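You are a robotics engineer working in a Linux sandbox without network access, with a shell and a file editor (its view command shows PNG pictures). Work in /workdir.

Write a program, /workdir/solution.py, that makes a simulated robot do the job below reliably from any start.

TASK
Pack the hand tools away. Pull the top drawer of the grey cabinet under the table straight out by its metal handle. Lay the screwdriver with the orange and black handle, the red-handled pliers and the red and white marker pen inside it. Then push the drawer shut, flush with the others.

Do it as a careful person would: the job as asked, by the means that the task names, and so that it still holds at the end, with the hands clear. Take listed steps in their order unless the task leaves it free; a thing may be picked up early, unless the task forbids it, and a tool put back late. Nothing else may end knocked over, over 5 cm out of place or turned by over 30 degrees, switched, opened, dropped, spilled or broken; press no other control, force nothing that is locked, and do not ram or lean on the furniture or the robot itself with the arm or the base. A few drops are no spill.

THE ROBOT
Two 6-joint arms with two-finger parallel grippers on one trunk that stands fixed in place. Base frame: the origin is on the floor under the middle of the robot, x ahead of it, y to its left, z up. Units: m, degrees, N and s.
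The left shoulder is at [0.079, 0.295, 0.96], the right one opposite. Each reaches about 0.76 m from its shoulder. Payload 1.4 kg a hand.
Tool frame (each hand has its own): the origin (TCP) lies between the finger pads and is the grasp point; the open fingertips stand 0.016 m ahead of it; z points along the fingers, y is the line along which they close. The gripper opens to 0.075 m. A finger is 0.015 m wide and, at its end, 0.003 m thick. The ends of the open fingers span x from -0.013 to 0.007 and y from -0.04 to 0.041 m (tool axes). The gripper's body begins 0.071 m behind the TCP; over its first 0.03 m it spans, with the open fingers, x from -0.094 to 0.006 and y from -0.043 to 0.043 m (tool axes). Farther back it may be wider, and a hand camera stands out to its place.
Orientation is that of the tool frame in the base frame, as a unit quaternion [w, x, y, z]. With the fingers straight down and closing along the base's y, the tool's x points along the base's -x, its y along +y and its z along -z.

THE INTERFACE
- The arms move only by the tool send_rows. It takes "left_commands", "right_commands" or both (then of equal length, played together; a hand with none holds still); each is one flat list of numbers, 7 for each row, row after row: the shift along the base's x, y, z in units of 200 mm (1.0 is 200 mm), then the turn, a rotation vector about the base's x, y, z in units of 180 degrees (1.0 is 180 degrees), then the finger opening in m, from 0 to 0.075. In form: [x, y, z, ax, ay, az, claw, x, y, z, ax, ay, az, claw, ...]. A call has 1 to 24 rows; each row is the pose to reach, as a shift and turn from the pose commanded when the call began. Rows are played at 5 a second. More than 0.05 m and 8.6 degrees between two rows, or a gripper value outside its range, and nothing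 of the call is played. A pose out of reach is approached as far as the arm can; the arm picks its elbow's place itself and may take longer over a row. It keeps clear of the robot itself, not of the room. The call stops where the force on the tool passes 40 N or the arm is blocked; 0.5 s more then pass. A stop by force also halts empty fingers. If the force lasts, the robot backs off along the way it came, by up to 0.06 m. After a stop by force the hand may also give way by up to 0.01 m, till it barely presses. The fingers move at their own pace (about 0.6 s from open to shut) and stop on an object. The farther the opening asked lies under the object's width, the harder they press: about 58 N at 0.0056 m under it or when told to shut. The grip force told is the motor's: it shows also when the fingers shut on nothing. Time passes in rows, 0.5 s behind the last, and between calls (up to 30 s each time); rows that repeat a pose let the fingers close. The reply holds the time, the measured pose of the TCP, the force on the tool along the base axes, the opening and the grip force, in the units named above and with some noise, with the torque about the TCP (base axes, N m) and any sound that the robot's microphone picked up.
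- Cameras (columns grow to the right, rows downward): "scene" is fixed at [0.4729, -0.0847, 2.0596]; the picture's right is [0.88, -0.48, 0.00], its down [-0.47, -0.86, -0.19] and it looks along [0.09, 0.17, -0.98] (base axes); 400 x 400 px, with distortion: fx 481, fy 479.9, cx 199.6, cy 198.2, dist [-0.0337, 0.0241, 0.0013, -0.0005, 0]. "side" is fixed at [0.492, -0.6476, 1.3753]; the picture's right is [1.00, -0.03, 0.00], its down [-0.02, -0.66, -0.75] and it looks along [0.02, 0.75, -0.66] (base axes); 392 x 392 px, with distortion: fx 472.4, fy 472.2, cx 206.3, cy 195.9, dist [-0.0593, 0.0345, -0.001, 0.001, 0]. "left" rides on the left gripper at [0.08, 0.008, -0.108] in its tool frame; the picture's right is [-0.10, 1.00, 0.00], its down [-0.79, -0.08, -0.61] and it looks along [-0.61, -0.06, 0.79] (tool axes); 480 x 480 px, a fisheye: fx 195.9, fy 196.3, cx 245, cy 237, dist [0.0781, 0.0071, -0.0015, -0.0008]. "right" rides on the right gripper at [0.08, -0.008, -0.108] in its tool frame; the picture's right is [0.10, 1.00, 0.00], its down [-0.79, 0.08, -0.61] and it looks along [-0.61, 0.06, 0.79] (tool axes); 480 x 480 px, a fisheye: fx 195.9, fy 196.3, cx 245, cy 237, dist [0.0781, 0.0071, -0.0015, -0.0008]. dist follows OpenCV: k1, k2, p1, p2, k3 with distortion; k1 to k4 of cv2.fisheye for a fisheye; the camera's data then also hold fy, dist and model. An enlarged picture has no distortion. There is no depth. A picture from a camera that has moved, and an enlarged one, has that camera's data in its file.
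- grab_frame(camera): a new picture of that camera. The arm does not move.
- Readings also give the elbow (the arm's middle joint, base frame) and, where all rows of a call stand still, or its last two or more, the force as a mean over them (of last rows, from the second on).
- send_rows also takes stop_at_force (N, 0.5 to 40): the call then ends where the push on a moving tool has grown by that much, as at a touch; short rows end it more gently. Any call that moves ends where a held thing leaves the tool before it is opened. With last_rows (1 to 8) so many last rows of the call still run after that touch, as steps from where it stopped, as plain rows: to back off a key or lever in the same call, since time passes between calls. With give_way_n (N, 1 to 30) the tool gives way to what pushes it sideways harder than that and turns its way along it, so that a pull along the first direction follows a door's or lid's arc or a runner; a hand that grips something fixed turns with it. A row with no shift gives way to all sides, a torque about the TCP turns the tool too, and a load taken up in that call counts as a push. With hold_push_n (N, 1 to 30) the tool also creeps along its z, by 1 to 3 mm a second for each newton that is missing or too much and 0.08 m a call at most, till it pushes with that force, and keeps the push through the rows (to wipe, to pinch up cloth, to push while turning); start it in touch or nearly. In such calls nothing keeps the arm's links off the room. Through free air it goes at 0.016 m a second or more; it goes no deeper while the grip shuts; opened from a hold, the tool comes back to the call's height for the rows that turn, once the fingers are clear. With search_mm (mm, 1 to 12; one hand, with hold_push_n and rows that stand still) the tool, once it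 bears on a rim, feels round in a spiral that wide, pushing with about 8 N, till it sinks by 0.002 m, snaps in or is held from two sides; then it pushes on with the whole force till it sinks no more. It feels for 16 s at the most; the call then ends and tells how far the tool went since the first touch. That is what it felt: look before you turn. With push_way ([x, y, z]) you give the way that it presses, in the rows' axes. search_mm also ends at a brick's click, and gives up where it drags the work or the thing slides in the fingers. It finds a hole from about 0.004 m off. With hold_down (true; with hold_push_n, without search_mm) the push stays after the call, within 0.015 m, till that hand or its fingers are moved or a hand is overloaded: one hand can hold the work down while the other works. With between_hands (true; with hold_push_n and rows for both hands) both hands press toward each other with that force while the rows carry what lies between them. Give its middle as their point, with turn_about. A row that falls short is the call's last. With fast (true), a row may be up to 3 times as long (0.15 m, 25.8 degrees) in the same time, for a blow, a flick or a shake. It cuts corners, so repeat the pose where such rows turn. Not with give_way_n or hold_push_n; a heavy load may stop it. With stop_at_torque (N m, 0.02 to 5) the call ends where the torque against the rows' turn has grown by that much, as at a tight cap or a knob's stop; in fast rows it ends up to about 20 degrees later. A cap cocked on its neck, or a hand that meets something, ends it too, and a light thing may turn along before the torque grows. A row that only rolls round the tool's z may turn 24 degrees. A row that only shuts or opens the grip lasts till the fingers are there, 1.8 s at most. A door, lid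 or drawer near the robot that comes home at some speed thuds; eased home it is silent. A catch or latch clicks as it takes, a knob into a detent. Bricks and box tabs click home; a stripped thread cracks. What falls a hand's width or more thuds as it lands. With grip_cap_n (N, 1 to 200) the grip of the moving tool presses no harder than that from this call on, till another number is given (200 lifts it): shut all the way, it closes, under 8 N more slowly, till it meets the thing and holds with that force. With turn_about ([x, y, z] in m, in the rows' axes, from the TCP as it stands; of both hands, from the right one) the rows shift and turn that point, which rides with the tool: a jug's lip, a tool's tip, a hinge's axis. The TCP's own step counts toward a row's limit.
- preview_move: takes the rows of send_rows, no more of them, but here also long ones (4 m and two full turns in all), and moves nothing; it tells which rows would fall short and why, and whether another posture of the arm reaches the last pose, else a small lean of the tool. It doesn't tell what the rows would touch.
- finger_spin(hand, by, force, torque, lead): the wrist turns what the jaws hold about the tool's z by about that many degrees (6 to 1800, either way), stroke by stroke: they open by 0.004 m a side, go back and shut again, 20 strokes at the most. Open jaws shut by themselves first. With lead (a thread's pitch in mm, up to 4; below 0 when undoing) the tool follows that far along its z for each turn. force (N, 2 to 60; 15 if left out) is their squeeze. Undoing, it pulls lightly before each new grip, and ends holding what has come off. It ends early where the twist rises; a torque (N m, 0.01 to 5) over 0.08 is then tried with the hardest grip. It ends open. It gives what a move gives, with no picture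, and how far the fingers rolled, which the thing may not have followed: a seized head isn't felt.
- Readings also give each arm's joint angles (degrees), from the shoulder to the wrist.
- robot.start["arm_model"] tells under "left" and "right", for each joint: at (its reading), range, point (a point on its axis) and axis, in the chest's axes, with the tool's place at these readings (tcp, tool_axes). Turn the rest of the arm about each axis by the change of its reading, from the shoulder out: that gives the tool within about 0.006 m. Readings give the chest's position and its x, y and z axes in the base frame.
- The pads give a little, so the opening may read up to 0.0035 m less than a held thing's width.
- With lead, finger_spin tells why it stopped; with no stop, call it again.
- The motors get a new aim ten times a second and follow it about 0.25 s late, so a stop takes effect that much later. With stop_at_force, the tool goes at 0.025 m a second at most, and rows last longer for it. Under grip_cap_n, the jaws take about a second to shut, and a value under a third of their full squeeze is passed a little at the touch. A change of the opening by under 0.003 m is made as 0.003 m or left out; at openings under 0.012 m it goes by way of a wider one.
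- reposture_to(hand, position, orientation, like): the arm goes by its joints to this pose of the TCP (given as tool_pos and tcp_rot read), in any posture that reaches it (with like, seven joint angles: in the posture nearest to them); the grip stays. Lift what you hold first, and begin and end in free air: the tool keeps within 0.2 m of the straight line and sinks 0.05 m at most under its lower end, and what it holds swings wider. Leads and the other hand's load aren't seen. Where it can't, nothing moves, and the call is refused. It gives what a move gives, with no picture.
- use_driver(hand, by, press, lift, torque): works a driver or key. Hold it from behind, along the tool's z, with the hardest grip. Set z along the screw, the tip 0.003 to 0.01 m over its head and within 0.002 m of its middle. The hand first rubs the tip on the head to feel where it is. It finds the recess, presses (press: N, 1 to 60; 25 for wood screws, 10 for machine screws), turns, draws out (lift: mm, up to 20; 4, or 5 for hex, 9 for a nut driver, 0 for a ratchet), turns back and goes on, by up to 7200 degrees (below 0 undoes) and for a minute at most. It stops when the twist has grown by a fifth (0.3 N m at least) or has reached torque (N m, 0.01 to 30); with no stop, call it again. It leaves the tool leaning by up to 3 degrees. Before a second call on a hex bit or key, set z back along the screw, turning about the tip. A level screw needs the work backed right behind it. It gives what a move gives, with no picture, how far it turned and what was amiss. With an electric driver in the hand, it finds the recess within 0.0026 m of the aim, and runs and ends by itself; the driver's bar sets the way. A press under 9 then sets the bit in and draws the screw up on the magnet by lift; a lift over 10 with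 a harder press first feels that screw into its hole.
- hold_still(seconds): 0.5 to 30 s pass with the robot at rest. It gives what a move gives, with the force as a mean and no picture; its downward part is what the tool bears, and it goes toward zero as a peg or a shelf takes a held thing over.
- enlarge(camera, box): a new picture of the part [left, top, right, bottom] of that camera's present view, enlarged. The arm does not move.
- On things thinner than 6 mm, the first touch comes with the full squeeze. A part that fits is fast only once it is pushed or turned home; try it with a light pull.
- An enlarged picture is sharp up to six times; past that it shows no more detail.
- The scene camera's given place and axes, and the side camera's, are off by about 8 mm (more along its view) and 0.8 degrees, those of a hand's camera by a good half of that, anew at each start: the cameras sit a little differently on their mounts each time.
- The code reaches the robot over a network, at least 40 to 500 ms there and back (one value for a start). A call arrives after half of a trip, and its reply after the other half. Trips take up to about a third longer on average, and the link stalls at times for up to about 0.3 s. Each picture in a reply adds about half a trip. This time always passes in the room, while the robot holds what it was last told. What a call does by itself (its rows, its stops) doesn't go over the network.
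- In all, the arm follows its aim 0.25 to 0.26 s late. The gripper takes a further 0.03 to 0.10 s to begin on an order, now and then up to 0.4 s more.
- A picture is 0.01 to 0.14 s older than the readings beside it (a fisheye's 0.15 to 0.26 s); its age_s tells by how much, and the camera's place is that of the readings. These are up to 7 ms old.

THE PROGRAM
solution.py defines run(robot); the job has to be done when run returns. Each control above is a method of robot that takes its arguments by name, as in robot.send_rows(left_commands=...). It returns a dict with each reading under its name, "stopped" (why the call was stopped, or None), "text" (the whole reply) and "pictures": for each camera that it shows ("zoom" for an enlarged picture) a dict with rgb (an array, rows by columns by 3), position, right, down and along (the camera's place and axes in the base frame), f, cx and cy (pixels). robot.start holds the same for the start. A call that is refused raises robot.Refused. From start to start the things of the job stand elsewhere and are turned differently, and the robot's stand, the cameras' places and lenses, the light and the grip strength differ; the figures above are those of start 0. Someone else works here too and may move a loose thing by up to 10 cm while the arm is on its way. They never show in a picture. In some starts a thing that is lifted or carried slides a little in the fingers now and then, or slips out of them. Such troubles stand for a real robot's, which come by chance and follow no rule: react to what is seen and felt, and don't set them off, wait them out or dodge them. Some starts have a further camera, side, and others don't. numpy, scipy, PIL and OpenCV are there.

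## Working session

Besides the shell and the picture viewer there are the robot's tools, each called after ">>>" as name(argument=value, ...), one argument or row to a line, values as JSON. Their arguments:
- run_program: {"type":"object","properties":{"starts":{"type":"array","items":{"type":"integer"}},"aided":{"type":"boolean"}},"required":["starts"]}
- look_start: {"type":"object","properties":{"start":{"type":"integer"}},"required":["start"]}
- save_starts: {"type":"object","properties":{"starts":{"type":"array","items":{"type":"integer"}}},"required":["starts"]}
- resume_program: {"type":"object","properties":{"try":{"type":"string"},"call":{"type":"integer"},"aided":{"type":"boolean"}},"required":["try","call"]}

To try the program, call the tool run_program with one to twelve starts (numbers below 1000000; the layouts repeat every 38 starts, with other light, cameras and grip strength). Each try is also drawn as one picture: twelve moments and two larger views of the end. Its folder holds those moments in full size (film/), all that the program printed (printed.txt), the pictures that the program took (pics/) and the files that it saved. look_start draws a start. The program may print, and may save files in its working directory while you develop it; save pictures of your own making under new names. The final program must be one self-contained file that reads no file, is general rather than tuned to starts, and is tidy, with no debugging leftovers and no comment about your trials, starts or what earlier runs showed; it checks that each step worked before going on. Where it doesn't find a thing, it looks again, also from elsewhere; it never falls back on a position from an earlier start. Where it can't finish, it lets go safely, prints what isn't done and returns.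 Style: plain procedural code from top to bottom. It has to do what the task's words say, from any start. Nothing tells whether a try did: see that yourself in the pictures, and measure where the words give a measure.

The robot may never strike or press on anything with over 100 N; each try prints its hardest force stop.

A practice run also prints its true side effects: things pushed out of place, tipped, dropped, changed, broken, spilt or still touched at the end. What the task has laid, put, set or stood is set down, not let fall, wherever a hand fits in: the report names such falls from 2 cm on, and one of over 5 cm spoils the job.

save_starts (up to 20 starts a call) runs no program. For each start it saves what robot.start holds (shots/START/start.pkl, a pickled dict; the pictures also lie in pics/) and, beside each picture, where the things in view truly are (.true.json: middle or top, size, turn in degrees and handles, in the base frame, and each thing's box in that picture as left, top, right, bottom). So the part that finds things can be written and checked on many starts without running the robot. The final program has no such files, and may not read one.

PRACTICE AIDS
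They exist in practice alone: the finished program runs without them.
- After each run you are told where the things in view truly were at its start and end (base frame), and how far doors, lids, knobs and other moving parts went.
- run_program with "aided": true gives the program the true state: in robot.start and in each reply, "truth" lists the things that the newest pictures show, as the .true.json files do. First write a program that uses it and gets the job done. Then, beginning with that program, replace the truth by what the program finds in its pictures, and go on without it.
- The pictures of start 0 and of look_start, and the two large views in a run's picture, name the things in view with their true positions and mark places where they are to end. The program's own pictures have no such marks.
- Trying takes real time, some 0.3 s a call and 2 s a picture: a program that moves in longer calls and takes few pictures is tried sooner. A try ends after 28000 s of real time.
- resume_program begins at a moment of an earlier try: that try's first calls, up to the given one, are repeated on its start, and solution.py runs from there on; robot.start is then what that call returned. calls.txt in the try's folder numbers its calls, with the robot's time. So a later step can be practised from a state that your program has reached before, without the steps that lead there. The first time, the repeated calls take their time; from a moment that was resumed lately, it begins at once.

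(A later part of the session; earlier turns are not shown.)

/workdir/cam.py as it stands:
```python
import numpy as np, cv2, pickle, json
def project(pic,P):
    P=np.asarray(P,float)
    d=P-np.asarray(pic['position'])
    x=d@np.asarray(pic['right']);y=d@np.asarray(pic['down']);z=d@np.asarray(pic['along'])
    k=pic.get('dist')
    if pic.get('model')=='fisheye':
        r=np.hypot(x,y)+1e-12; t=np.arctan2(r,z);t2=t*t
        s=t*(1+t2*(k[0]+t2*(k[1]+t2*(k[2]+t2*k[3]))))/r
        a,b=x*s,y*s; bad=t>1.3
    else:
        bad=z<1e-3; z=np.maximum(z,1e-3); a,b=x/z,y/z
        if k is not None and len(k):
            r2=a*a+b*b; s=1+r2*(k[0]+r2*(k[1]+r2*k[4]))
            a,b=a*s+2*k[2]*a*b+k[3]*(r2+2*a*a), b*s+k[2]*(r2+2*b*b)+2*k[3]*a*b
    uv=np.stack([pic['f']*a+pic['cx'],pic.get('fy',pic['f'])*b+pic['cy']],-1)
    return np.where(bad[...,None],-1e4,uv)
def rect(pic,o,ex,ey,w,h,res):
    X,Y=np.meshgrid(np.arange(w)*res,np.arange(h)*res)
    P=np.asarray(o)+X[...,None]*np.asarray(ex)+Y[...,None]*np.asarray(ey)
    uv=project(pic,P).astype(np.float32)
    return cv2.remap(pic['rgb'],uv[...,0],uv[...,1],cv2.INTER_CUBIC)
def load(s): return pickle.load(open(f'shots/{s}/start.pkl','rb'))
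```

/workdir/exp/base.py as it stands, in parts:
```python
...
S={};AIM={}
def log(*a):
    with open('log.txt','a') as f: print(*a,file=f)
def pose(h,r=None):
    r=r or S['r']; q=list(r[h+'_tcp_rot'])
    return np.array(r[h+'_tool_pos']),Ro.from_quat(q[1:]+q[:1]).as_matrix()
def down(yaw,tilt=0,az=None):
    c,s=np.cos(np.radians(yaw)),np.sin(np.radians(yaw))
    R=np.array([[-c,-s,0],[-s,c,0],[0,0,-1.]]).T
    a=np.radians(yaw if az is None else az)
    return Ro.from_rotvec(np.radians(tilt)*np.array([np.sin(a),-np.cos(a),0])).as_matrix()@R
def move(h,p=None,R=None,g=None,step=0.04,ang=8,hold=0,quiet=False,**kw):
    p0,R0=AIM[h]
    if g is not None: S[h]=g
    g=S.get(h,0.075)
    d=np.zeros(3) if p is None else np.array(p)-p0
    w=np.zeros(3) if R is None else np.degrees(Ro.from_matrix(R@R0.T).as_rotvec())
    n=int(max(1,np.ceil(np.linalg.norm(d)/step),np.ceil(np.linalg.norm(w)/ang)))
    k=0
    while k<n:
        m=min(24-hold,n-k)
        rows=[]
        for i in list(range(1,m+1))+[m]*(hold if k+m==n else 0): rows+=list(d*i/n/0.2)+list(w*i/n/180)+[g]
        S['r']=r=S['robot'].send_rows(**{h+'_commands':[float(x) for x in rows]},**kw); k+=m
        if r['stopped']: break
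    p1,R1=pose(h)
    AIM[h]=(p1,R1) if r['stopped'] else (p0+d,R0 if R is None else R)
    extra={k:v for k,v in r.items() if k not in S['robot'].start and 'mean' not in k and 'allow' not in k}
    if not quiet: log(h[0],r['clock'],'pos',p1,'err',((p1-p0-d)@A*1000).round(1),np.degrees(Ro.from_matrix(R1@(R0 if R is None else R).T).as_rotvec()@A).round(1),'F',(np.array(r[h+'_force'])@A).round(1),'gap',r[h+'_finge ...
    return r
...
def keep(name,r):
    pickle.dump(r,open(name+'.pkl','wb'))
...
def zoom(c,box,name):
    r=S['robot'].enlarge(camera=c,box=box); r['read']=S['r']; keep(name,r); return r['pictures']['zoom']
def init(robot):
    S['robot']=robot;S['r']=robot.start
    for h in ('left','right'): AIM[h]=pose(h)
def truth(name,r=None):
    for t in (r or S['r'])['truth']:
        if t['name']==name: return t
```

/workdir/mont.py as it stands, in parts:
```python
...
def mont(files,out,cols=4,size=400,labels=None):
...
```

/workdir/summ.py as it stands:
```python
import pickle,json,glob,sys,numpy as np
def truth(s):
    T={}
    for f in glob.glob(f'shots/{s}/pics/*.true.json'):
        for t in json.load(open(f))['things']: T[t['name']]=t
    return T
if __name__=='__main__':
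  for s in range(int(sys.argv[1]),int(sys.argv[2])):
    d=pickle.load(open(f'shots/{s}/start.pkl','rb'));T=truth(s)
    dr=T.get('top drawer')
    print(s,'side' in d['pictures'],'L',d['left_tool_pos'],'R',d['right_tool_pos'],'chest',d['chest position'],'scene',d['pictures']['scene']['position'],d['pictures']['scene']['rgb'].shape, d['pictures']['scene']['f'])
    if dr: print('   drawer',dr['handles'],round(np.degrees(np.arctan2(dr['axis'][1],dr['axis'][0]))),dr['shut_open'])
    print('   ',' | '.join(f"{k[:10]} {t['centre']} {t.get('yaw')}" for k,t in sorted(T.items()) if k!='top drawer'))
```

View /workdir/v/a.png

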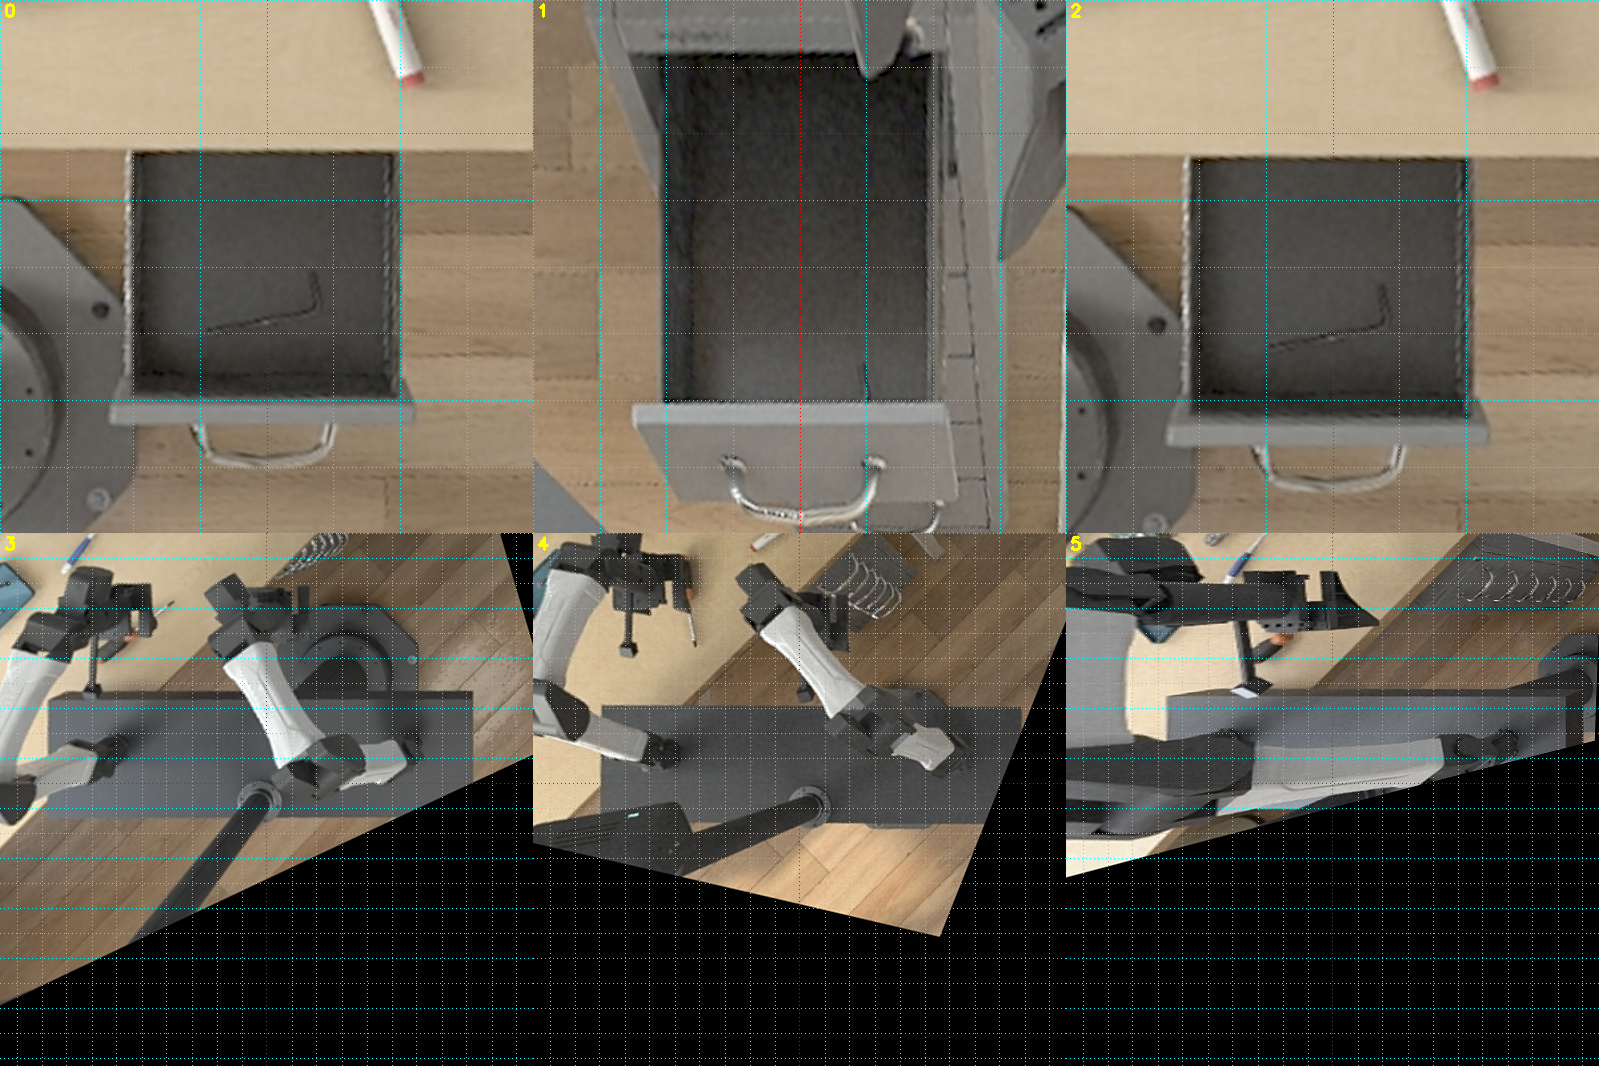

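```bash
cd /workdir; cat > ik.py <<'E'
import numpy as np
from scipy.spatial.transform import Rotation as Ro
UP=np.array([0,0,1.])
SIDE={'left':1,'right':-1}
def ik(h,p,R):
    """joint angles deg (az,sh,el,pitch,yaw,roll), chord"""
    x,z=R[...,0],R[...,2]
    w=p-0.1663*z-0.044*x-np.array([0.06,0.3*SIDE[h],0.96])
    az=np.arctan2(w[...,1],w[...,0]);c,s=np.cos(az),np.sin(az)
    zr,zt=z[...,0]*c+z[...,1]*s,-z[...,0]*s+z[...,1]*c
    a=np.pi-np.arctan2(zr,-z[...,2])
    r=np.hypot(w[...,0],w[...,1])-0.02-0.074*np.sin(a);u=w[...,2]-0.074*np.cos(a)
    L=np.hypot(r,u);l1,l2=0.264,np.hypot(0.245,0.06)
    sh=np.arctan2(r,u)-np.arccos(np.clip((l1**2+L**2-l2**2)/(2*l1*L),-1,1))
    el=np.arccos(np.clip((L**2-l1**2-l2**2)/(2*l1*l2),-1,1))+np.arctan2(0.06,0.245)
    n=np.stack([-np.cos(a)*c,-np.cos(a)*s,np.sin(a)],-1)
    roll=np.arctan2((R[...,1]*n).sum(-1),-(x*n).sum(-1))
    return np.degrees(np.stack([az,sh,el,a-sh-el,np.arcsin(zt),roll],-1)),L
def frames(yaw,pitch,lean):
    yaw,pitch,lean=np.broadcast_arrays(yaw,pitch,lean)
    R=Ro.from_euler('ZXY',np.stack([yaw,lean,-pitch],-1).reshape(-1,3),degrees=True).as_matrix()@np.diag([-1,1,-1.])
    return R.reshape(yaw.shape+(3,3))
if __name__=='__main__':
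    import pickle;from kin import fk
    m=pickle.load(open('shots/0/start.pkl','rb'))['arm_model']
    for h in SIDE:
        p,R,_,_=fk(m[h],[20,50,0,60,30,70,40]);print(ik(h,p,R))
E
python3 ik.py; cat > t5.py <<'E'
from ik import *; from summ import truth
BODY=np.array([[x,y,z] for x,y,z in [(0.1,0.02,-0.105),(0.1,-0.02,-0.105),(0.07,0.02,-0.09),(0.07,-0.02,-0.09),(-0.1,0.06,-0.05),(-0.1,-0.06,-0.05),(0,0.065,-0.05),(0,-0.065,-0.05)]])
for name in ('pliers','marker pen','cross screwdriver'):
  print(name)
  for s in range(38):
    t=truth(s)[name];c=np.array(t['centre']);yaw=t['yaw'];ax=np.array([np.cos(np.radians(yaw)),np.sin(np.radians(yaw)),0])
    if name[0]=='c': c=c-0.045*ax
    line=f'{s:2d}';best0=99
    for h in (('left',) if name=='pliers' else ('left','right')):
        d=c-[0.06,0.3*SIDE[h],0];phi=(yaw-np.degrees(np.arctan2(d[1],d[0]))+180)%360-180
        line+=f' | {h} r={np.hypot(*d[:2]):.3f} phi={phi:4.0f}'
        for off in ((0,-0.04,-0.07,0.04,0.07) if name=='pliers' else (0,-0.04,0.04)):
            Y,P,Ln=np.meshgrid([yaw,yaw+180],np.arange(-60,61,3),np.arange(-70,71,2),indexing='ij')
            R=frames(Y,P,Ln);p=c+off*ax;p[2]=0.764;p=p-0.014*R[...,2]
            q,L=ik(h,p,R)
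            low=(p[...,None,2]+R[...,2,:]@BODY.T).min(-1)
            ok=(L<0.510)&(abs(q[...,3])<86)&(abs(q[...,4])<86)&(abs(q[...,5])<115)&(low>0.772)
            cost=np.where(ok,abs(Ln)+0.01*abs(P),999);i=np.unravel_index(cost.argmin(),cost.shape)
            line+=f'  {off}:'+(f'{abs(Ln[i])}/{P[i]}' if ok[i] else '--')
            if off==0 and ok[i]: best0=min(best0,abs(Ln[i]))
    if name=='pliers' or best0>0: print(line)
E
python3 t5.py
```

```text
(array([-19.99904163,  49.99152598,  60.00581006,  29.99912025,
       -19.99846295, -39.99724165]), np.float64(0.47479145980065296))
(array([19.99851108, 49.99537114, 60.00020354, 30.00576314, 19.99491511,
       39.99961696]), np.float64(0.47480137223764884))
pliers
 0 | left r=0.683 phi=-104  0:34/27  -0.04:38/-3  -0.07:--  0.04:34/0  0.07:32/18
 1 | left r=0.670 phi= 140  0:12/45  -0.04:28/42  -0.07:--  0.04:2/45  0.07:0/42
 2 | left r=0.660 phi= 113  0:24/36  -0.04:26/42  -0.07:30/39  0.04:20/42  0.07:20/33
 3 | left r=0.715 phi= -63  0:--  -0.04:--  -0.07:32/36  0.04:--  0.07:--
 4 | left r=0.666 phi= 108  0:28/30  -0.04:30/36  -0.07:34/30  0.04:26/30  0.07:26/-6
 5 | left r=0.564 phi= -71  0:2/-18  -0.04:2/-12  -0.07:2/-6  0.04:2/-27  0.07:2/45
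 6 | left r=0.652 phi= 103  0:26/27  -0.04:28/27  -0.07:28/39  0.04:26/0  0.07:26/0
 7 | left r=0.551 phi= -88  0:6/0  -0.04:6/0  -0.07:6/0  0.04:6/0  0.07:6/0
 8 | left r=0.595 phi= 112  0:6/42  -0.04:8/42  -0.07:10/45  0.04:6/-21  0.07:6/-15
 9 | left r=0.679 phi= 117  0:28/36  -0.04:--  -0.07:--  0.04:24/36  0.07:22/36
10 | left r=0.649 phi= -63  0:18/39  -0.04:14/42  -0.07:12/45  0.04:22/42  0.07:26/42
11 | left r=0.675 phi= -51  0:22/39  -0.04:12/45  -0.07:8/45  0.04:30/42  0.07:--
12 | left r=0.633 phi= 139  0:0/45  -0.04:8/45  -0.07:22/42  0.04:0/36  0.07:0/30
13 | left r=0.575 phi= -70  0:2/45  -0.04:2/42  -0.07:2/42  0.04:4/42  0.07:6/42
14 | left r=0.685 phi=  36  0:20/42  -0.04:4/45  -0.07:0/42  0.04:--  0.07:--
15 | left r=0.681 phi= 107  0:32/33  -0.04:38/-3  -0.07:--  0.04:30/33  0.07:30/21
16 | left r=0.603 phi=-103  0:14/30  -0.04:14/39  -0.07:14/45  0.04:14/-3  0.07:14/0
17 | left r=0.657 phi= -74  0:26/33  -0.04:26/-3  -0.07:26/0  0.04:28/33  0.07:30/36
18 | left r=0.662 phi= -54  0:18/42  -0.04:10/45  -0.07:8/42  0.04:24/42  0.07:--
19 | left r=0.670 phi= 161  0:0/45  -0.04:--  -0.07:--  0.04:0/36  0.07:0/30
20 | left r=0.613 phi= -65  0:8/45  -0.04:8/39  -0.07:6/45  0.04:12/42  0.07:14/45
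21 | left r=0.606 phi=  95  0:18/0  -0.04:18/0  -0.07:18/24  0.04:18/0  0.07:18/0
22 | left r=0.586 phi=-155  0:0/27  -0.04:0/36  -0.07:0/42  0.04:0/18  0.07:0/12
23 | left r=0.608 phi= -38  0:0/36  -0.04:0/27  -0.07:0/21  0.04:0/45  0.07:6/45
24 | left r=0.681 phi= -62  0:28/39  -0.04:24/36  -0.07:22/36  0.04:--  0.07:--
25 | left r=0.670 phi= 119  0:24/39  -0.04:28/42  -0.07:--  0.04:20/39  0.07:18/36
26 | left r=0.701 phi= -52  0:30/42  -0.04:24/39  -0.07:18/42  0.04:--  0.07:--
27 | left r=0.605 phi= 110  0:10/42  -0.04:12/42  -0.07:14/42  0.04:10/33  0.07:10/-15
28 | left r=0.630 phi= 108  0:18/36  -0.04:20/36  -0.07:22/36  0.04:18/-9  0.07:18/0
29 | left r=0.666 phi= -67  0:26/36  -0.04:24/30  -0.07:22/33  0.04:28/42  0.07:34/33
30 | left r=0.699 phi= -19  0:--  -0.04:0/45  -0.07:0/36  0.04:--  0.07:--
31 | left r=0.618 phi=  34  0:0/36  -0.04:0/27  -0.07:0/21  0.04:0/45  0.07:10/45
32 | left r=0.605 phi=  28  0:0/30  -0.04:0/24  -0.07:0/15  0.04:0/39  0.07:4/45
33 | left r=0.646 phi=-137  0:4/45  -0.04:14/45  -0.07:28/42  0.04:0/42  0.07:0/36
34 | left r=0.591 phi=  97  0:14/0  -0.04:14/-6  -0.07:14/30  0.04:14/0  0.07:14/0
35 | left r=0.622 phi=  52  0:2/45  -0.04:0/42  -0.07:0/-18  0.04:8/45  0.07:14/45
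36 | left r=0.635 phi=-168  0:0/36  -0.04:0/45  -0.07:--  0.04:0/27  0.07:0/21
37 | left r=0.536 phi= 123  0:0/15  -0.04:0/24  -0.07:0/30  0.04:0/-3  0.07:0/0
marker pen
 0 | left r=0.711 phi=  14  0:--  -0.04:0/45  0.04:-- | right r=0.780 phi= -34  0:--  -0.04:--  0.04:--
 4 | left r=0.707 phi= -99  0:--  -0.04:--  0.04:-- | right r=0.736 phi=-148  0:--  -0.04:--  0.04:30/42
11 | left r=0.618 phi= 123  0:6/42  -0.04:10/45  0.04:2/-27 | right r=0.719 phi=  70  0:--  -0.04:--  0.04:--
15 | left r=0.537 phi=  87  0:4/0  -0.04:4/0  0.04:2/27 | right r=0.697 phi=  30  0:28/42  -0.04:4/45  0.04:--
18 | left r=0.659 phi= 127  0:14/45  -0.04:24/42  0.04:10/42 | right r=0.779 phi=  78  0:--  -0.04:--  0.04:--
19 | left r=0.594 phi= -73  0:10/36  -0.04:10/-12  0.04:10/42 | right r=0.645 phi=-131  0:8/45  -0.04:18/42  0.04:2/45
23 | left r=0.674 phi= 134  0:18/42  -0.04:30/42  0.04:8/45 | right r=0.659 phi=  80  0:30/0  -0.04:30/0  0.04:30/27
24 | left r=0.640 phi=  63  0:14/45  -0.04:12/45  0.04:20/39 | right r=0.738 phi=  12  0:--  -0.04:--  0.04:--
26 | left r=0.690 phi= -47  0:26/42  -0.04:14/45  0.04:-- | right r=0.709 phi= -98  0:--  -0.04:--  0.04:--
27 | left r=0.671 phi= 149  0:8/45  -0.04:--  0.04:0/42 | right r=0.751 phi=  99  0:--  -0.04:--  0.04:--
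29 | left r=0.637 phi= -94  0:26/0  -0.04:26/0  0.04:26/0 | right r=0.802 phi=-141  0:--  -0.04:--  0.04:--
30 | left r=0.615 phi= -60  0:6/45  -0.04:4/42  0.04:10/45 | right r=0.734 phi=-112  0:--  -0.04:--  0.04:--
32 | left r=0.680 phi=  16  0:8/45  -0.04:0/39  0.04:-- | right r=0.780 phi= -32  0:--  -0.04:--  0.04:--
36 | left r=0.584 phi= -84  0:12/21  -0.04:12/15  0.04:12/30 | right r=0.687 phi=-140  0:22/42  -0.04:--  0.04:8/45
37 | left r=0.594 phi= 113  0:6/42  -0.04:8/42  0.04:4/45 | right r=0.619 phi=  53  0:2/45  -0.04:0/42  0.04:8/45
cross screwdriver
```

```bash
cd /workdir; python3 - <<'E'
s=open('exp/base.py').read()
s=s.replace("        if r['stopped']: break\n    p1","        if any('out of reach' in k for k in r): r['stopped']='short'\n        if r['stopped']: break\n    p1")
s+='''
def zoom_at(c,P,half,name):
    import cam
    pic=S['robot'].start['pictures'][c];u=cam.project(pic,P);w=half*pic['f']/np.dot(P-pic['position'],pic['along']);n=pic['rgb'].shape[0]
    u=np.clip(u,w,n-w)
    return zoom(c,[int(u[0]-w),int(u[1]-w),int(u[0]+w),int(u[1]+w)],name)
'''
open('exp/base.py','w').write(s)
E
cat > exp/e4.py <<'E'
def run(robot):
    import ik
    init(robot)
    zz=[truth(n)['centre'] for n in ('pliers','marker pen','cross screwdriver')]
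    move('right',[0.32,-0.42,1.0],down(-10))
    move('left',[0.2,0.55,1.0],down(60))
    for i,c in enumerate(zz): zoom_at('scene',np.array(c),0.115,f't{i}')
    P=np.array([0.62,0.1,0.98])
    move('left',[0.45,0.3,1.0],down(0,30))
    R=down(-20,90);move('left',P,R,hold=2);zoom_at('scene',P-0.1*R[:,2],0.15,'g0')
    move('left',g=0.0,hold=2);zoom_at('scene',P-0.1*R[:,2],0.15,'g1')
    R=down(70,90,-20);move('left',P,R,hold=2);zoom_at('scene',P-0.1*R[:,2],0.15,'g2')
    move('left',g=0.075,hold=2);zoom_at('scene',P-0.1*R[:,2],0.15,'g3')
    T=np.array([0.62,0.13,0.76])
    for yaw,pitch,lean,g in [(-17,30,0,.04),(-17,40,0,.04),(-17,45,0,.04),(-17,50,0,.04),(-17,55,0,.04),(73,0,25,.03),(73,0,35,.03),(73,0,45,.03),(73,0,55,.03),(73,0,65,.03),(73,0,65,0.0),(73,0,55,0.0),(73,0,45,0.0)]:
        R=ik.frames(yaw,pitch,lean)
        move('left',T+0.08*UP,R,g=g,quiet=True)
        move('left',T+0.045*UP,step=0.01,quiet=True)
        for k in range(10):
            if pose('left')[0][2]-AIM['left'][0][2]>0.016: break
            r=move('left',AIM['left'][0]-0.008*UP,quiet=True)
        log(pitch,lean,g);move('left')
        p,R=pose('left');log('   tip',min((p+R@[x,y,0.016])[2] for x in (-0.009,0.006) for y in (-g/2-0.003,g/2+0.003))-0.76)
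        zoom_at('side',T+[-0.05,0,0.05],0.13,f's{pitch}_{lean}_{int(g*1000)}')
        move('left',T+0.08*UP,quiet=True)
E
cat exp/base.py exp/e4.py > solution.py
```

```text
(no output)
```

>>> run_program(
  starts=[8],
  aided=true,
)

```text
start 8: the program ran to its end; ended at 131 s after 128 calls; force stops 4, the hardest at 40 N; side effects: none; picture: runs/006_start8/film.png
truly, at the start (base frame, m): top drawer middle [0.621, 0.098, 0.537], slid to 0.0 (shut 0.0, open 0.315); cross screwdriver middle [0.432, 0.207, 0.775], turned 144.0 degrees; pliers middle [0.636, 0.451, 0.768], turned 127.0 degrees; marker pen middle [0.63, 0.002, 0.769], turned 65.0 degrees; parts brush middle [0.594, 0.368, 0.768], turned -37.0 degrees; scorched armature middle [0.436, 0.552, 0.768], turned -53.0 degrees; rear wheelset middle [0.49, 0.554, 0.769], turned -70.0 degrees; split tyre middle [0.417, 0.58, 0.767], turned -45.0 degrees; parts tray middle [0.456, 0.569, 0.767], turned -45.0 degrees; sponge middle [0.735, 0.255, 0.776]
truly, at the end (base frame, m): top drawer middle [0.621, 0.098, 0.537], slid to 0.0 (shut 0.0, open 0.315); cross screwdriver middle [0.433, 0.208, 0.775], turned 142.0 degrees; pliers middle [0.636, 0.451, 0.768], turned 127.0 degrees; marker pen middle [0.63, 0.002, 0.769], turned 65.0 degrees; cleaning rag middle [0.646, 0.121, 0.623], its own corners [[0.487, 0.112, 0.623], [0.648, -0.035, 0.624], [0.797, 0.127, 0.623], [0.636, 0.274, 0.624]], 100% lying open; sponge middle [0.735, 0.255, 0.776]; parts brush middle [0.594, 0.368, 0.768], turned -37.0 degrees; bench scale tare button middle [0.904, 0.109, 0.779], slid to -0.0 (shut 0.0, open 0.002); bench scale middle [0.919, 0.184, 0.769], turned -45.0 degrees;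 second drawer middle [0.621, 0.098, 0.441], slid to 0.0 (shut 0.0, open 0.315); rear wheelset middle [0.49, 0.554, 0.769], turned -70.0 degrees; third drawer middle [0.621, 0.098, 0.345], slid to 0.0 (shut 0.0, open 0.315); scorched armature middle [0.436, 0.552, 0.768], turned -53.0 degrees
truly, parts that move: top drawer slides from 0 (shut) to 315 (open) mm: 0 at the start, 0 to 0 on the way, 0 at the end; parts box lid turns from 0 (shut) to 172 (open) degrees: 6.8 at the start, 6.8 to 6.8 on the way, 6.8 at the end; armature tester button slides from 0 (shut) to 3 (open) mm: -0 at the start, -0 to -0 on the way, -0 at the end; bench scale tare button slides from 0 (shut) to 2 (open) mm: -0 at the start, -0 to -0 on the way, -0 at the end; second drawer slides from 0 (shut) to 315 (open) mm: 0 at the start, 0 to 0 on the way, 0 at the end; third drawer slides from 0 (shut) to 315 (open) mm: 0 at the start, 0 to 0 on the way, 0 at the end
```

```bash
cd /workdir; tail -n +8 runs/006_start8/log.txt | cut -c1-150 | paste - - - | cut -c1-220;  cat > t6.py <<'E'
from cam import *; from mont import mont; from grid import pose
d='runs/006_start8/';L=lambda n:pickle.load(open(d+n+'.pkl','rb'))
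def grid(im,res,x0,y0,step=0.02,gam=0.55):
    im=(255*(im[...,::-1]/255.)**gam).astype(np.uint8).copy()
    for k in range(-30,30):
        x=int(round((k*step-x0)/res)); y=int(round((k*step-y0)/res))
        c=(0,0,255) if k%5==0 else (255,255,0)
        if 0<=x<im.shape[1]: im[::4,x]=c
        if 0<=y<im.shape[0]: im[y,::4]=c
    return im
ims=[]
for n,k in (('g0',1),('g1',1),('g2',0)):
    r=L(n);p,R=pose('left',r['read'])
    ims.append(grid(rect(r['pictures']['zoom'],p-0.24*R[:,2]-0.133*R[:,k]-(0.03*R[:,0] if k else 0),R[:,k],R[:,2],533,533,0.0005),0.0005,-0.133,-0.24))
from summ import truth
for i,n in enumerate(('pliers','marker pen','cross screwdriver')):
    t=truth(8)[n];c=np.array(t['centre']);a=np.radians(t['yaw']);ex=np.array([np.cos(a),np.sin(a),0]);ey=np.array([ex[1],-ex[0],0])
    ims.append(grid(rect(L(f't{i}')['pictures']['zoom'],c-0.12*ex-0.12*ey,ex,ey,533,533,0.00045),0.00045,-0.12,-0.12,gam=1))
mont(ims,'v/a.png',3,533)
import glob
ns=['s40_0_40','s45_0_40','s50_0_40','s55_0_40','s0_45_30','s0_55_30','s0_65_30','s0_65_0']
mont([L(n)['pictures']['zoom']['rgb'][...,::-1].copy() for n in ns],'v/b.png',4,400,ns)
E
python3 t6.py
```

```text
30 0 0.04	l 29.8 pos [0.6234 0.1301 0.7819] err [-2.5  2.3 16.9] [0.8 0.3 0.2] F [ 0.6 -1.8  4.8] gap 0.04 0.0 q [17 65 53 31 90  0]  	   tip 0.005037222887268378
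40 0 0.04	l 39.5 pos [0.6245 0.1297 0.7825] err [-3.   3.4 17.5] [0.8 0.5 0.1] F [ 0.3 -2.5  5.3] gap 0.04 0.1 q [17 56 74  9 90  0]  	   tip 0.006460878501697409
45 0 0.04	l 48.8 pos [0.6245 0.1295 0.7828] err [-2.8  3.5 17.8] [0.8 0.5 0.2] F [ 1.  -3.8  5.2] gap 0.04 0.0 q [17 54 82 -2 90  0]  	   tip 0.007351114514224988
50 0 0.04	l 57.3 pos [0.6255 0.1293 0.7929] err [-3.4  4.4 19.9] [ 1.   1.  -0.1] F [ 0.5 -2.5  5.7] gap 0.04 0.1 q [ 17  51  88 -11  90   0]  	   tip 0.018038127800235837
55 0 0.04	l 63.9 pos [0.6245 0.1305 0.8062] err [-3.5  2.8 17.2] [0.9 0.9 0.1] F [ 0.6 -1.3  6.2] gap 0.04 0.1 q [ 17  48  94 -19  90   0]  	   tip 0.032149522399622876
0 25 0.03	l 75.7 pos [0.6133 0.1324 0.7793] err [ 3.  -6.4 22.3] [-2.1 -0.7 -0.2] F [ 3.5 -4.9 11.9] gap 0.0296 0.2 q [ 19  70  42  46 107  38]  	   tip 0.002017787454442699
0 35 0.03	l 86.6 pos [0.6139 0.1318 0.7796] err [ 3.  -5.6 22.6] [-1.6 -0.7 -0.1] F [ 0.2 -1.1 10. ] gap 0.0296 0.0 q [ 19  72  38  49 107  39]  	   tip 0.002325635413230942
0 45 0.03	l 97.5 pos [0.6224 0.1288 0.781 ] err [-0.8  2.5 24. ] [0.3 0.1 0.2] F [-0.9  1.5  7.7] gap 0.0299 0.1 q [ 19  77  26  54 107  40]  	   tip 0.003684079796166362
0 55 0.03	l 105.6 pos [0.5966 0.1382 0.7812] err [ 2.4 -5.9 18.8] [-0.9 -0.4 -0.2] F [-2.6  4.9  7.7] gap 0.0296 0.0 q [ 19  76  28  60 107  39]  {'stops so far	   tip 0.0032086911579913835
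0 65 0.03	l 111.3 pos [0.5969 0.1385 0.782 ] err [-1.6  2.6 25.6] [ 1.2  0.6 -0.1] F [-4.4  9.5  7. ] gap 0.0299 0.0 q [ 19  76  28  61 107  39]  {'stops so far	   tip 0.003969452352168945
0 65 0.0	l 118.1 pos [0.6084 0.1291 0.7814] err [-3.   5.9 18.1] [ 2.   0.9 -0. ] F [-5.1 11.   3.9] gap 0.0 0.0 q [ 20  75  30  56 107  40]  {'stops so far': 	   tip 0.004357045585135055
0 55 0.0	l 124.3 pos [0.6082 0.1304 0.7892] err [-4.1  8.3 25.3] [2.3 1.1 0. ] F [ 2.3 -3.7  1.7] gap 0.0 0.1 q [ 19  81  17  64 107  40]  {'stops so far': '4,	   tip 0.01210612754114615
0 45 0.0	l 129.2 pos [0.61   0.1298 0.7871] err [-4.5  9.2 23.8] [2.4 1.1 0. ] F [ 0.6 -2.7  2.3] gap 0.0 0.1 q [ 19  82  16  64 107  40]  {'stops so far': '4,	   tip 0.010016034446174826
```

View /workdir/v/a.png

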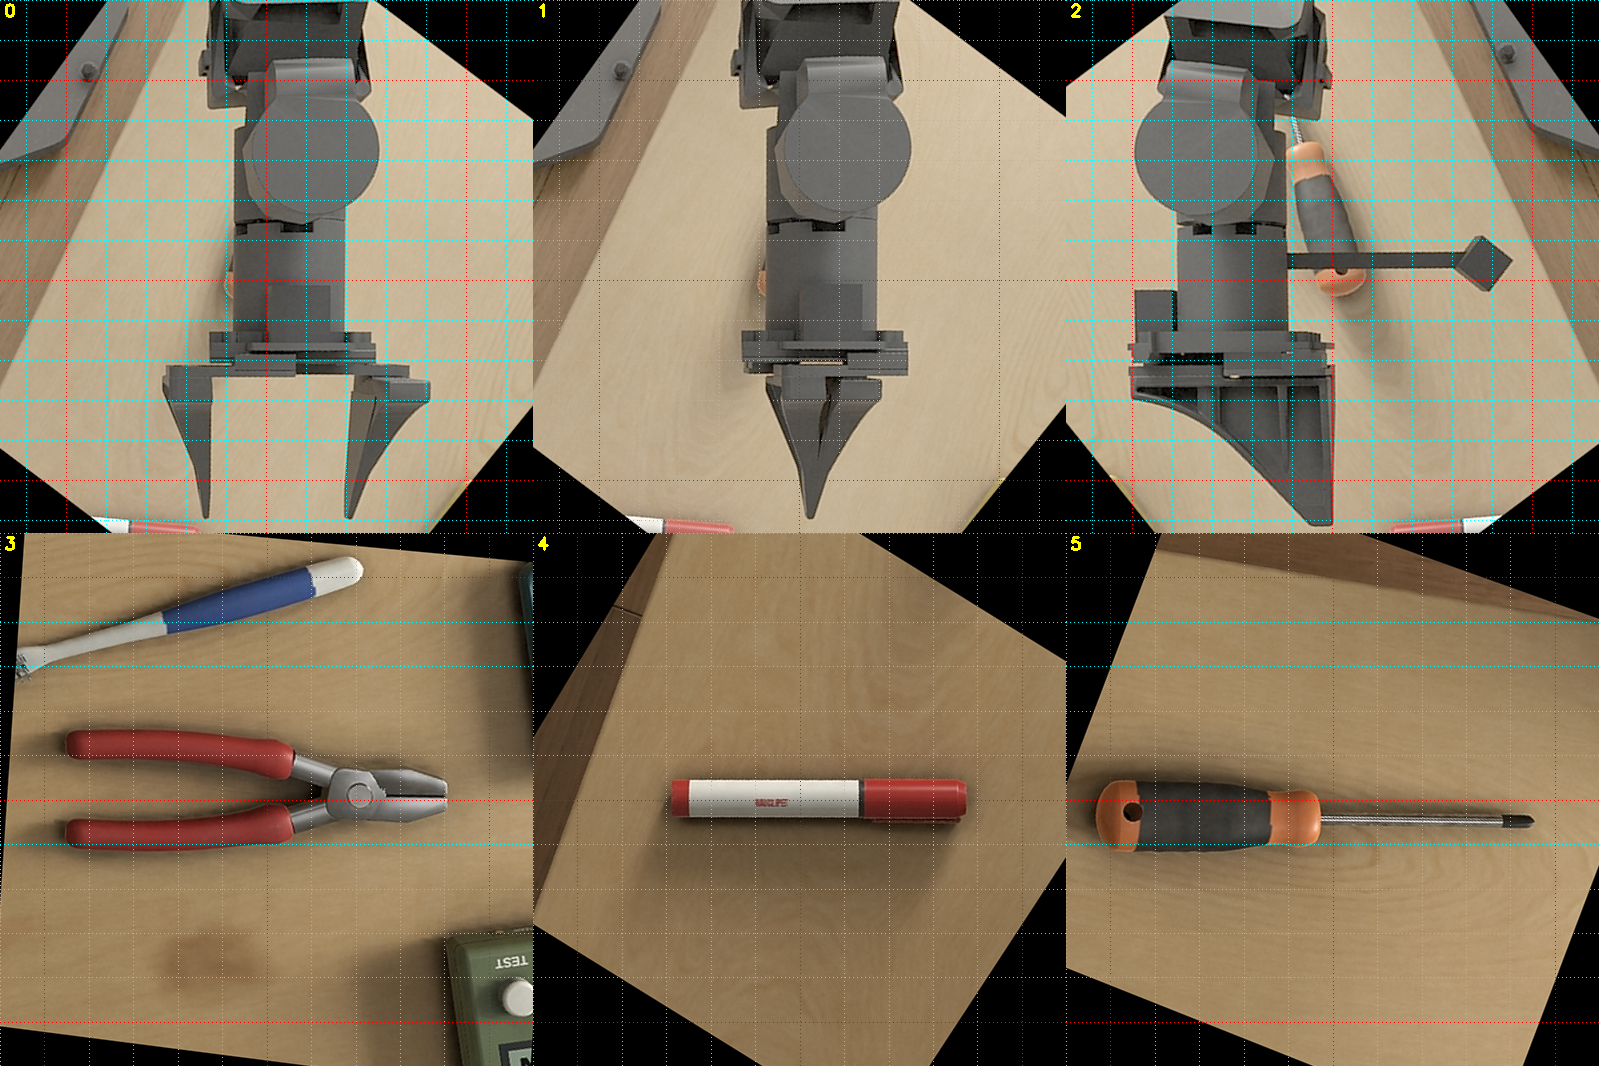

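View /workdir/v/b.png

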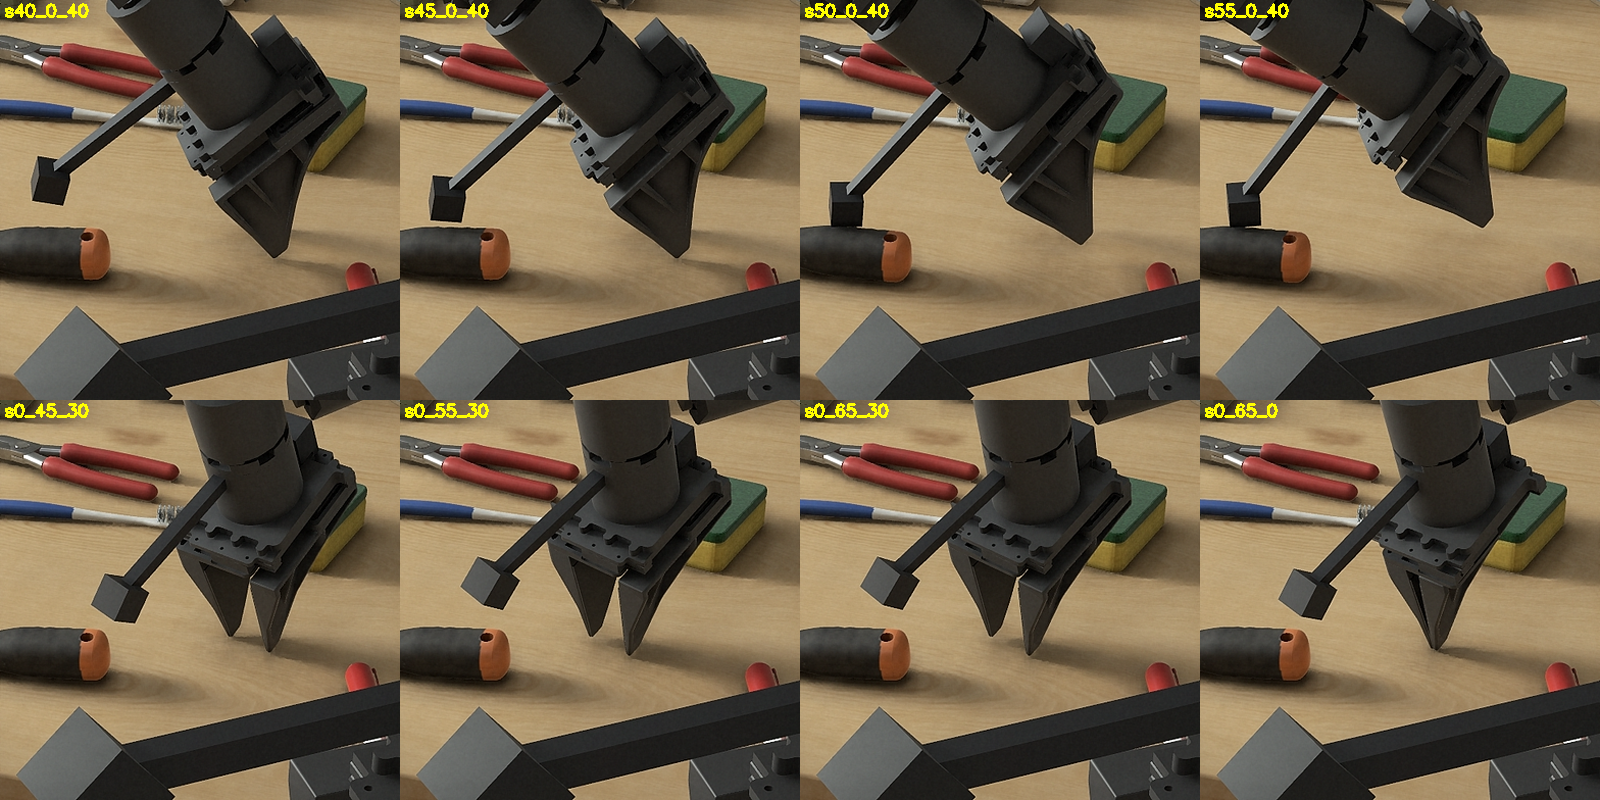

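```bash
cd /workdir; cat >> ik.py <<'E'
def fk2(h,q):
    q=np.radians(q);az,sh,el,pi,yaw,roll=[q[...,i,None] for i in range(6)]
    e=np.cos(az)*[1,0,0]+np.sin(az)*[0,1,0];t=np.cross(UP,e)
    d=lambda a:e*np.sin(a)+UP*np.cos(a)
    S=np.array([0.06,0.3*SIDE[h],0.96])+0.02*e;E=S+0.264*d(sh);b=sh+el;K=E+0.06*d(b-np.pi/2);J=K+0.245*d(b);a=b+pi
    W=J+0.074*d(a);n=d(a-np.pi/2);z=d(a)*np.cos(yaw)+t*np.sin(yaw);m=t*np.cos(yaw)-d(a)*np.sin(yaw)
    x=-n*np.cos(roll)+m*np.sin(roll);y=m*np.cos(roll)+n*np.sin(roll)
    return W+0.1663*z+0.044*x,np.stack([x,y,z],-1),dict(S=S,E=E,K=K,J=J,W=W,n=n)
E
cat > exp/e5.py <<'E'
def run(robot):
    import ik
    init(robot)
    rng=np.random.default_rng(0);res=[]
    move('left',[0.2,0.55,1.0],down(60))
    for h,q0 in (('right',[30,50,100,10,0,0]),('left',[-35,55,85,20,0,0])):
        p,R,_=ik.fk2(h,np.array(q0,float))
        move(h,p*[1,1,0]+[0.03,0,0.9],R);move(h,p,R,hold=2)
        p0,R0=AIM[h]
        for k in range(70):
            sg=1 if h=='right' else -1
            q1=np.array([sg*rng.uniform(10,65),rng.uniform(30,118),rng.uniform(40,165),0,rng.uniform(-40,40),rng.uniform(-115,115)])
            if k%3==0: q1[1]=118;q1[2]=rng.uniform(35,70)
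            q1[3]=np.clip(rng.uniform(125,190)-q1[1]-q1[2],-85,85)
            Q=np.linspace(q0,q1,25)[1:];P,RR,_=ik.fk2(h,Q)
            rows=np.c_[(P-p0)/0.2,Ro.from_matrix(RR@R0.T).as_rotvec()/np.pi,np.full(24,0.05)]
            try: r=robot.preview_move(**{h+'_commands':rows.ravel().tolist()})
            except robot.Refused as e: log('refused',e);continue
            res.append((h,Q,r['text']))
        move(h,p*[1,1,0]+[0.03,0,0.9],R)
        if h=='right': move('right',[0.32,-0.42,1.0],down(-10))
    keep('res',res)
    move('left',[0.5,0.3,0.9],down(0,30))
    for el in (70,50,45,40,50,35,50,30,50,25,50):
        q=np.array([0,82-(el-13.8)/2,el,0,0,0]);q[3]=140-q[1]-q[2];p,R,_=ik.fk2('left',q);move('left',p,R,step=0.02)
        move('left',p-0.04*UP,step=0.01);move('left',p,step=0.01)
E
cat exp/base.py exp/e5.py > solution.py
```

```text
(no output)
```

>>> run_program(
  starts=[0],
)

```text
start 0: the program ran to its end; ended at 133 s after 182 calls; force stops 0; side effects: none; picture: runs/007_start0/film.png
truly, at the start (base frame, m): top drawer middle [0.621, 0.168, 0.537], slid to 0.0 (shut 0.0, open 0.315); cross screwdriver middle [0.522, 0.294, 0.775], turned 21.0 degrees; pliers middle [0.706, 0.523, 0.768], turned -85.0 degrees; marker pen middle [0.738, 0.085, 0.769], turned -4.0 degrees; parts brush middle [0.594, 0.439, 0.768], turned -37.0 degrees
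truly, at the end (base frame, m): top drawer middle [0.621, 0.168, 0.537], slid to 0.0 (shut 0.0, open 0.315); cross screwdriver middle [0.522, 0.294, 0.775], turned 21.0 degrees; pliers middle [0.706, 0.523, 0.768], turned -85.0 degrees; marker pen middle [0.738, 0.085, 0.769], turned -4.0 degrees; sponge middle [0.732, 0.348, 0.776]; parts brush middle [0.594, 0.439, 0.768], turned -37.0 degrees; cleaning rag middle [0.646, 0.192, 0.623], its own corners [[0.487, 0.183, 0.623], [0.648, 0.036, 0.624], [0.797, 0.198, 0.623], [0.636, 0.345, 0.624]], 100% lying open; bench scale middle [0.919, 0.255, 0.769], turned -45.0 degrees; bench scale tare button middle [0.904, 0.18, 0.779], slid to -0.0 (shut 0.0, open 0.002); cleaner start button middle [0.809, 0.591, 0.807], slid to -0.0 (shut 0.0, open 0.003); armature tester button middle [0.63, 0.659, 0.787], slid to -0.0 (shut 0.0, open 0.003); measuring jug middle [0.99, 0.495, 0.832], turned -105.0 degrees; rear wheelset middle [0.489, 0.625, 0.769], turned -70.0 degrees; ultrasonic cleaner middle [0.839, 0.656, 0.803], turned -45.0 degrees; second drawer middle [0.621, 0.168, 0.441], slid to 0.0 (shut 0.0, open 0.315); armature tester middle [0.643, 0.7, 0.775], turned -45.0 degrees
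truly, parts that move: top drawer slides from 0 (shut) to 315 (open) mm: 0 at the start, 0 to 0 on the way, 0 at the end; parts box lid turns from 0 (shut) to 172 (open) degrees: 6.8 at the start, 6.8 to 6.8 on the way, 6.8 at the end; second drawer slides from 0 (shut) to 315 (open) mm: 0 at the start, 0 to 0 on the way, 0 at the end; third drawer slides from 0 (shut) to 315 (open) mm: 0 at the start, 0 to 0 on the way, 0 at the end; armature tester button slides from 0 (shut) to 3 (open) mm: -0 at the start, -0 to -0 on the way, -0 at the end; cleaner start button slides from 0 (shut) to 3 (open) mm: -0 at the start, -0 to -0 on the way, -0 at the end; bench scale tare button slides from 0 (shut) to 2 (open) mm: -0 at the start, -0 to -0 on the way, -0 at the end; cleaner lid turns from 0 (shut) to 100 (open) degrees: -0 at the start, -0 to -0 on the way, -0 at the end
```

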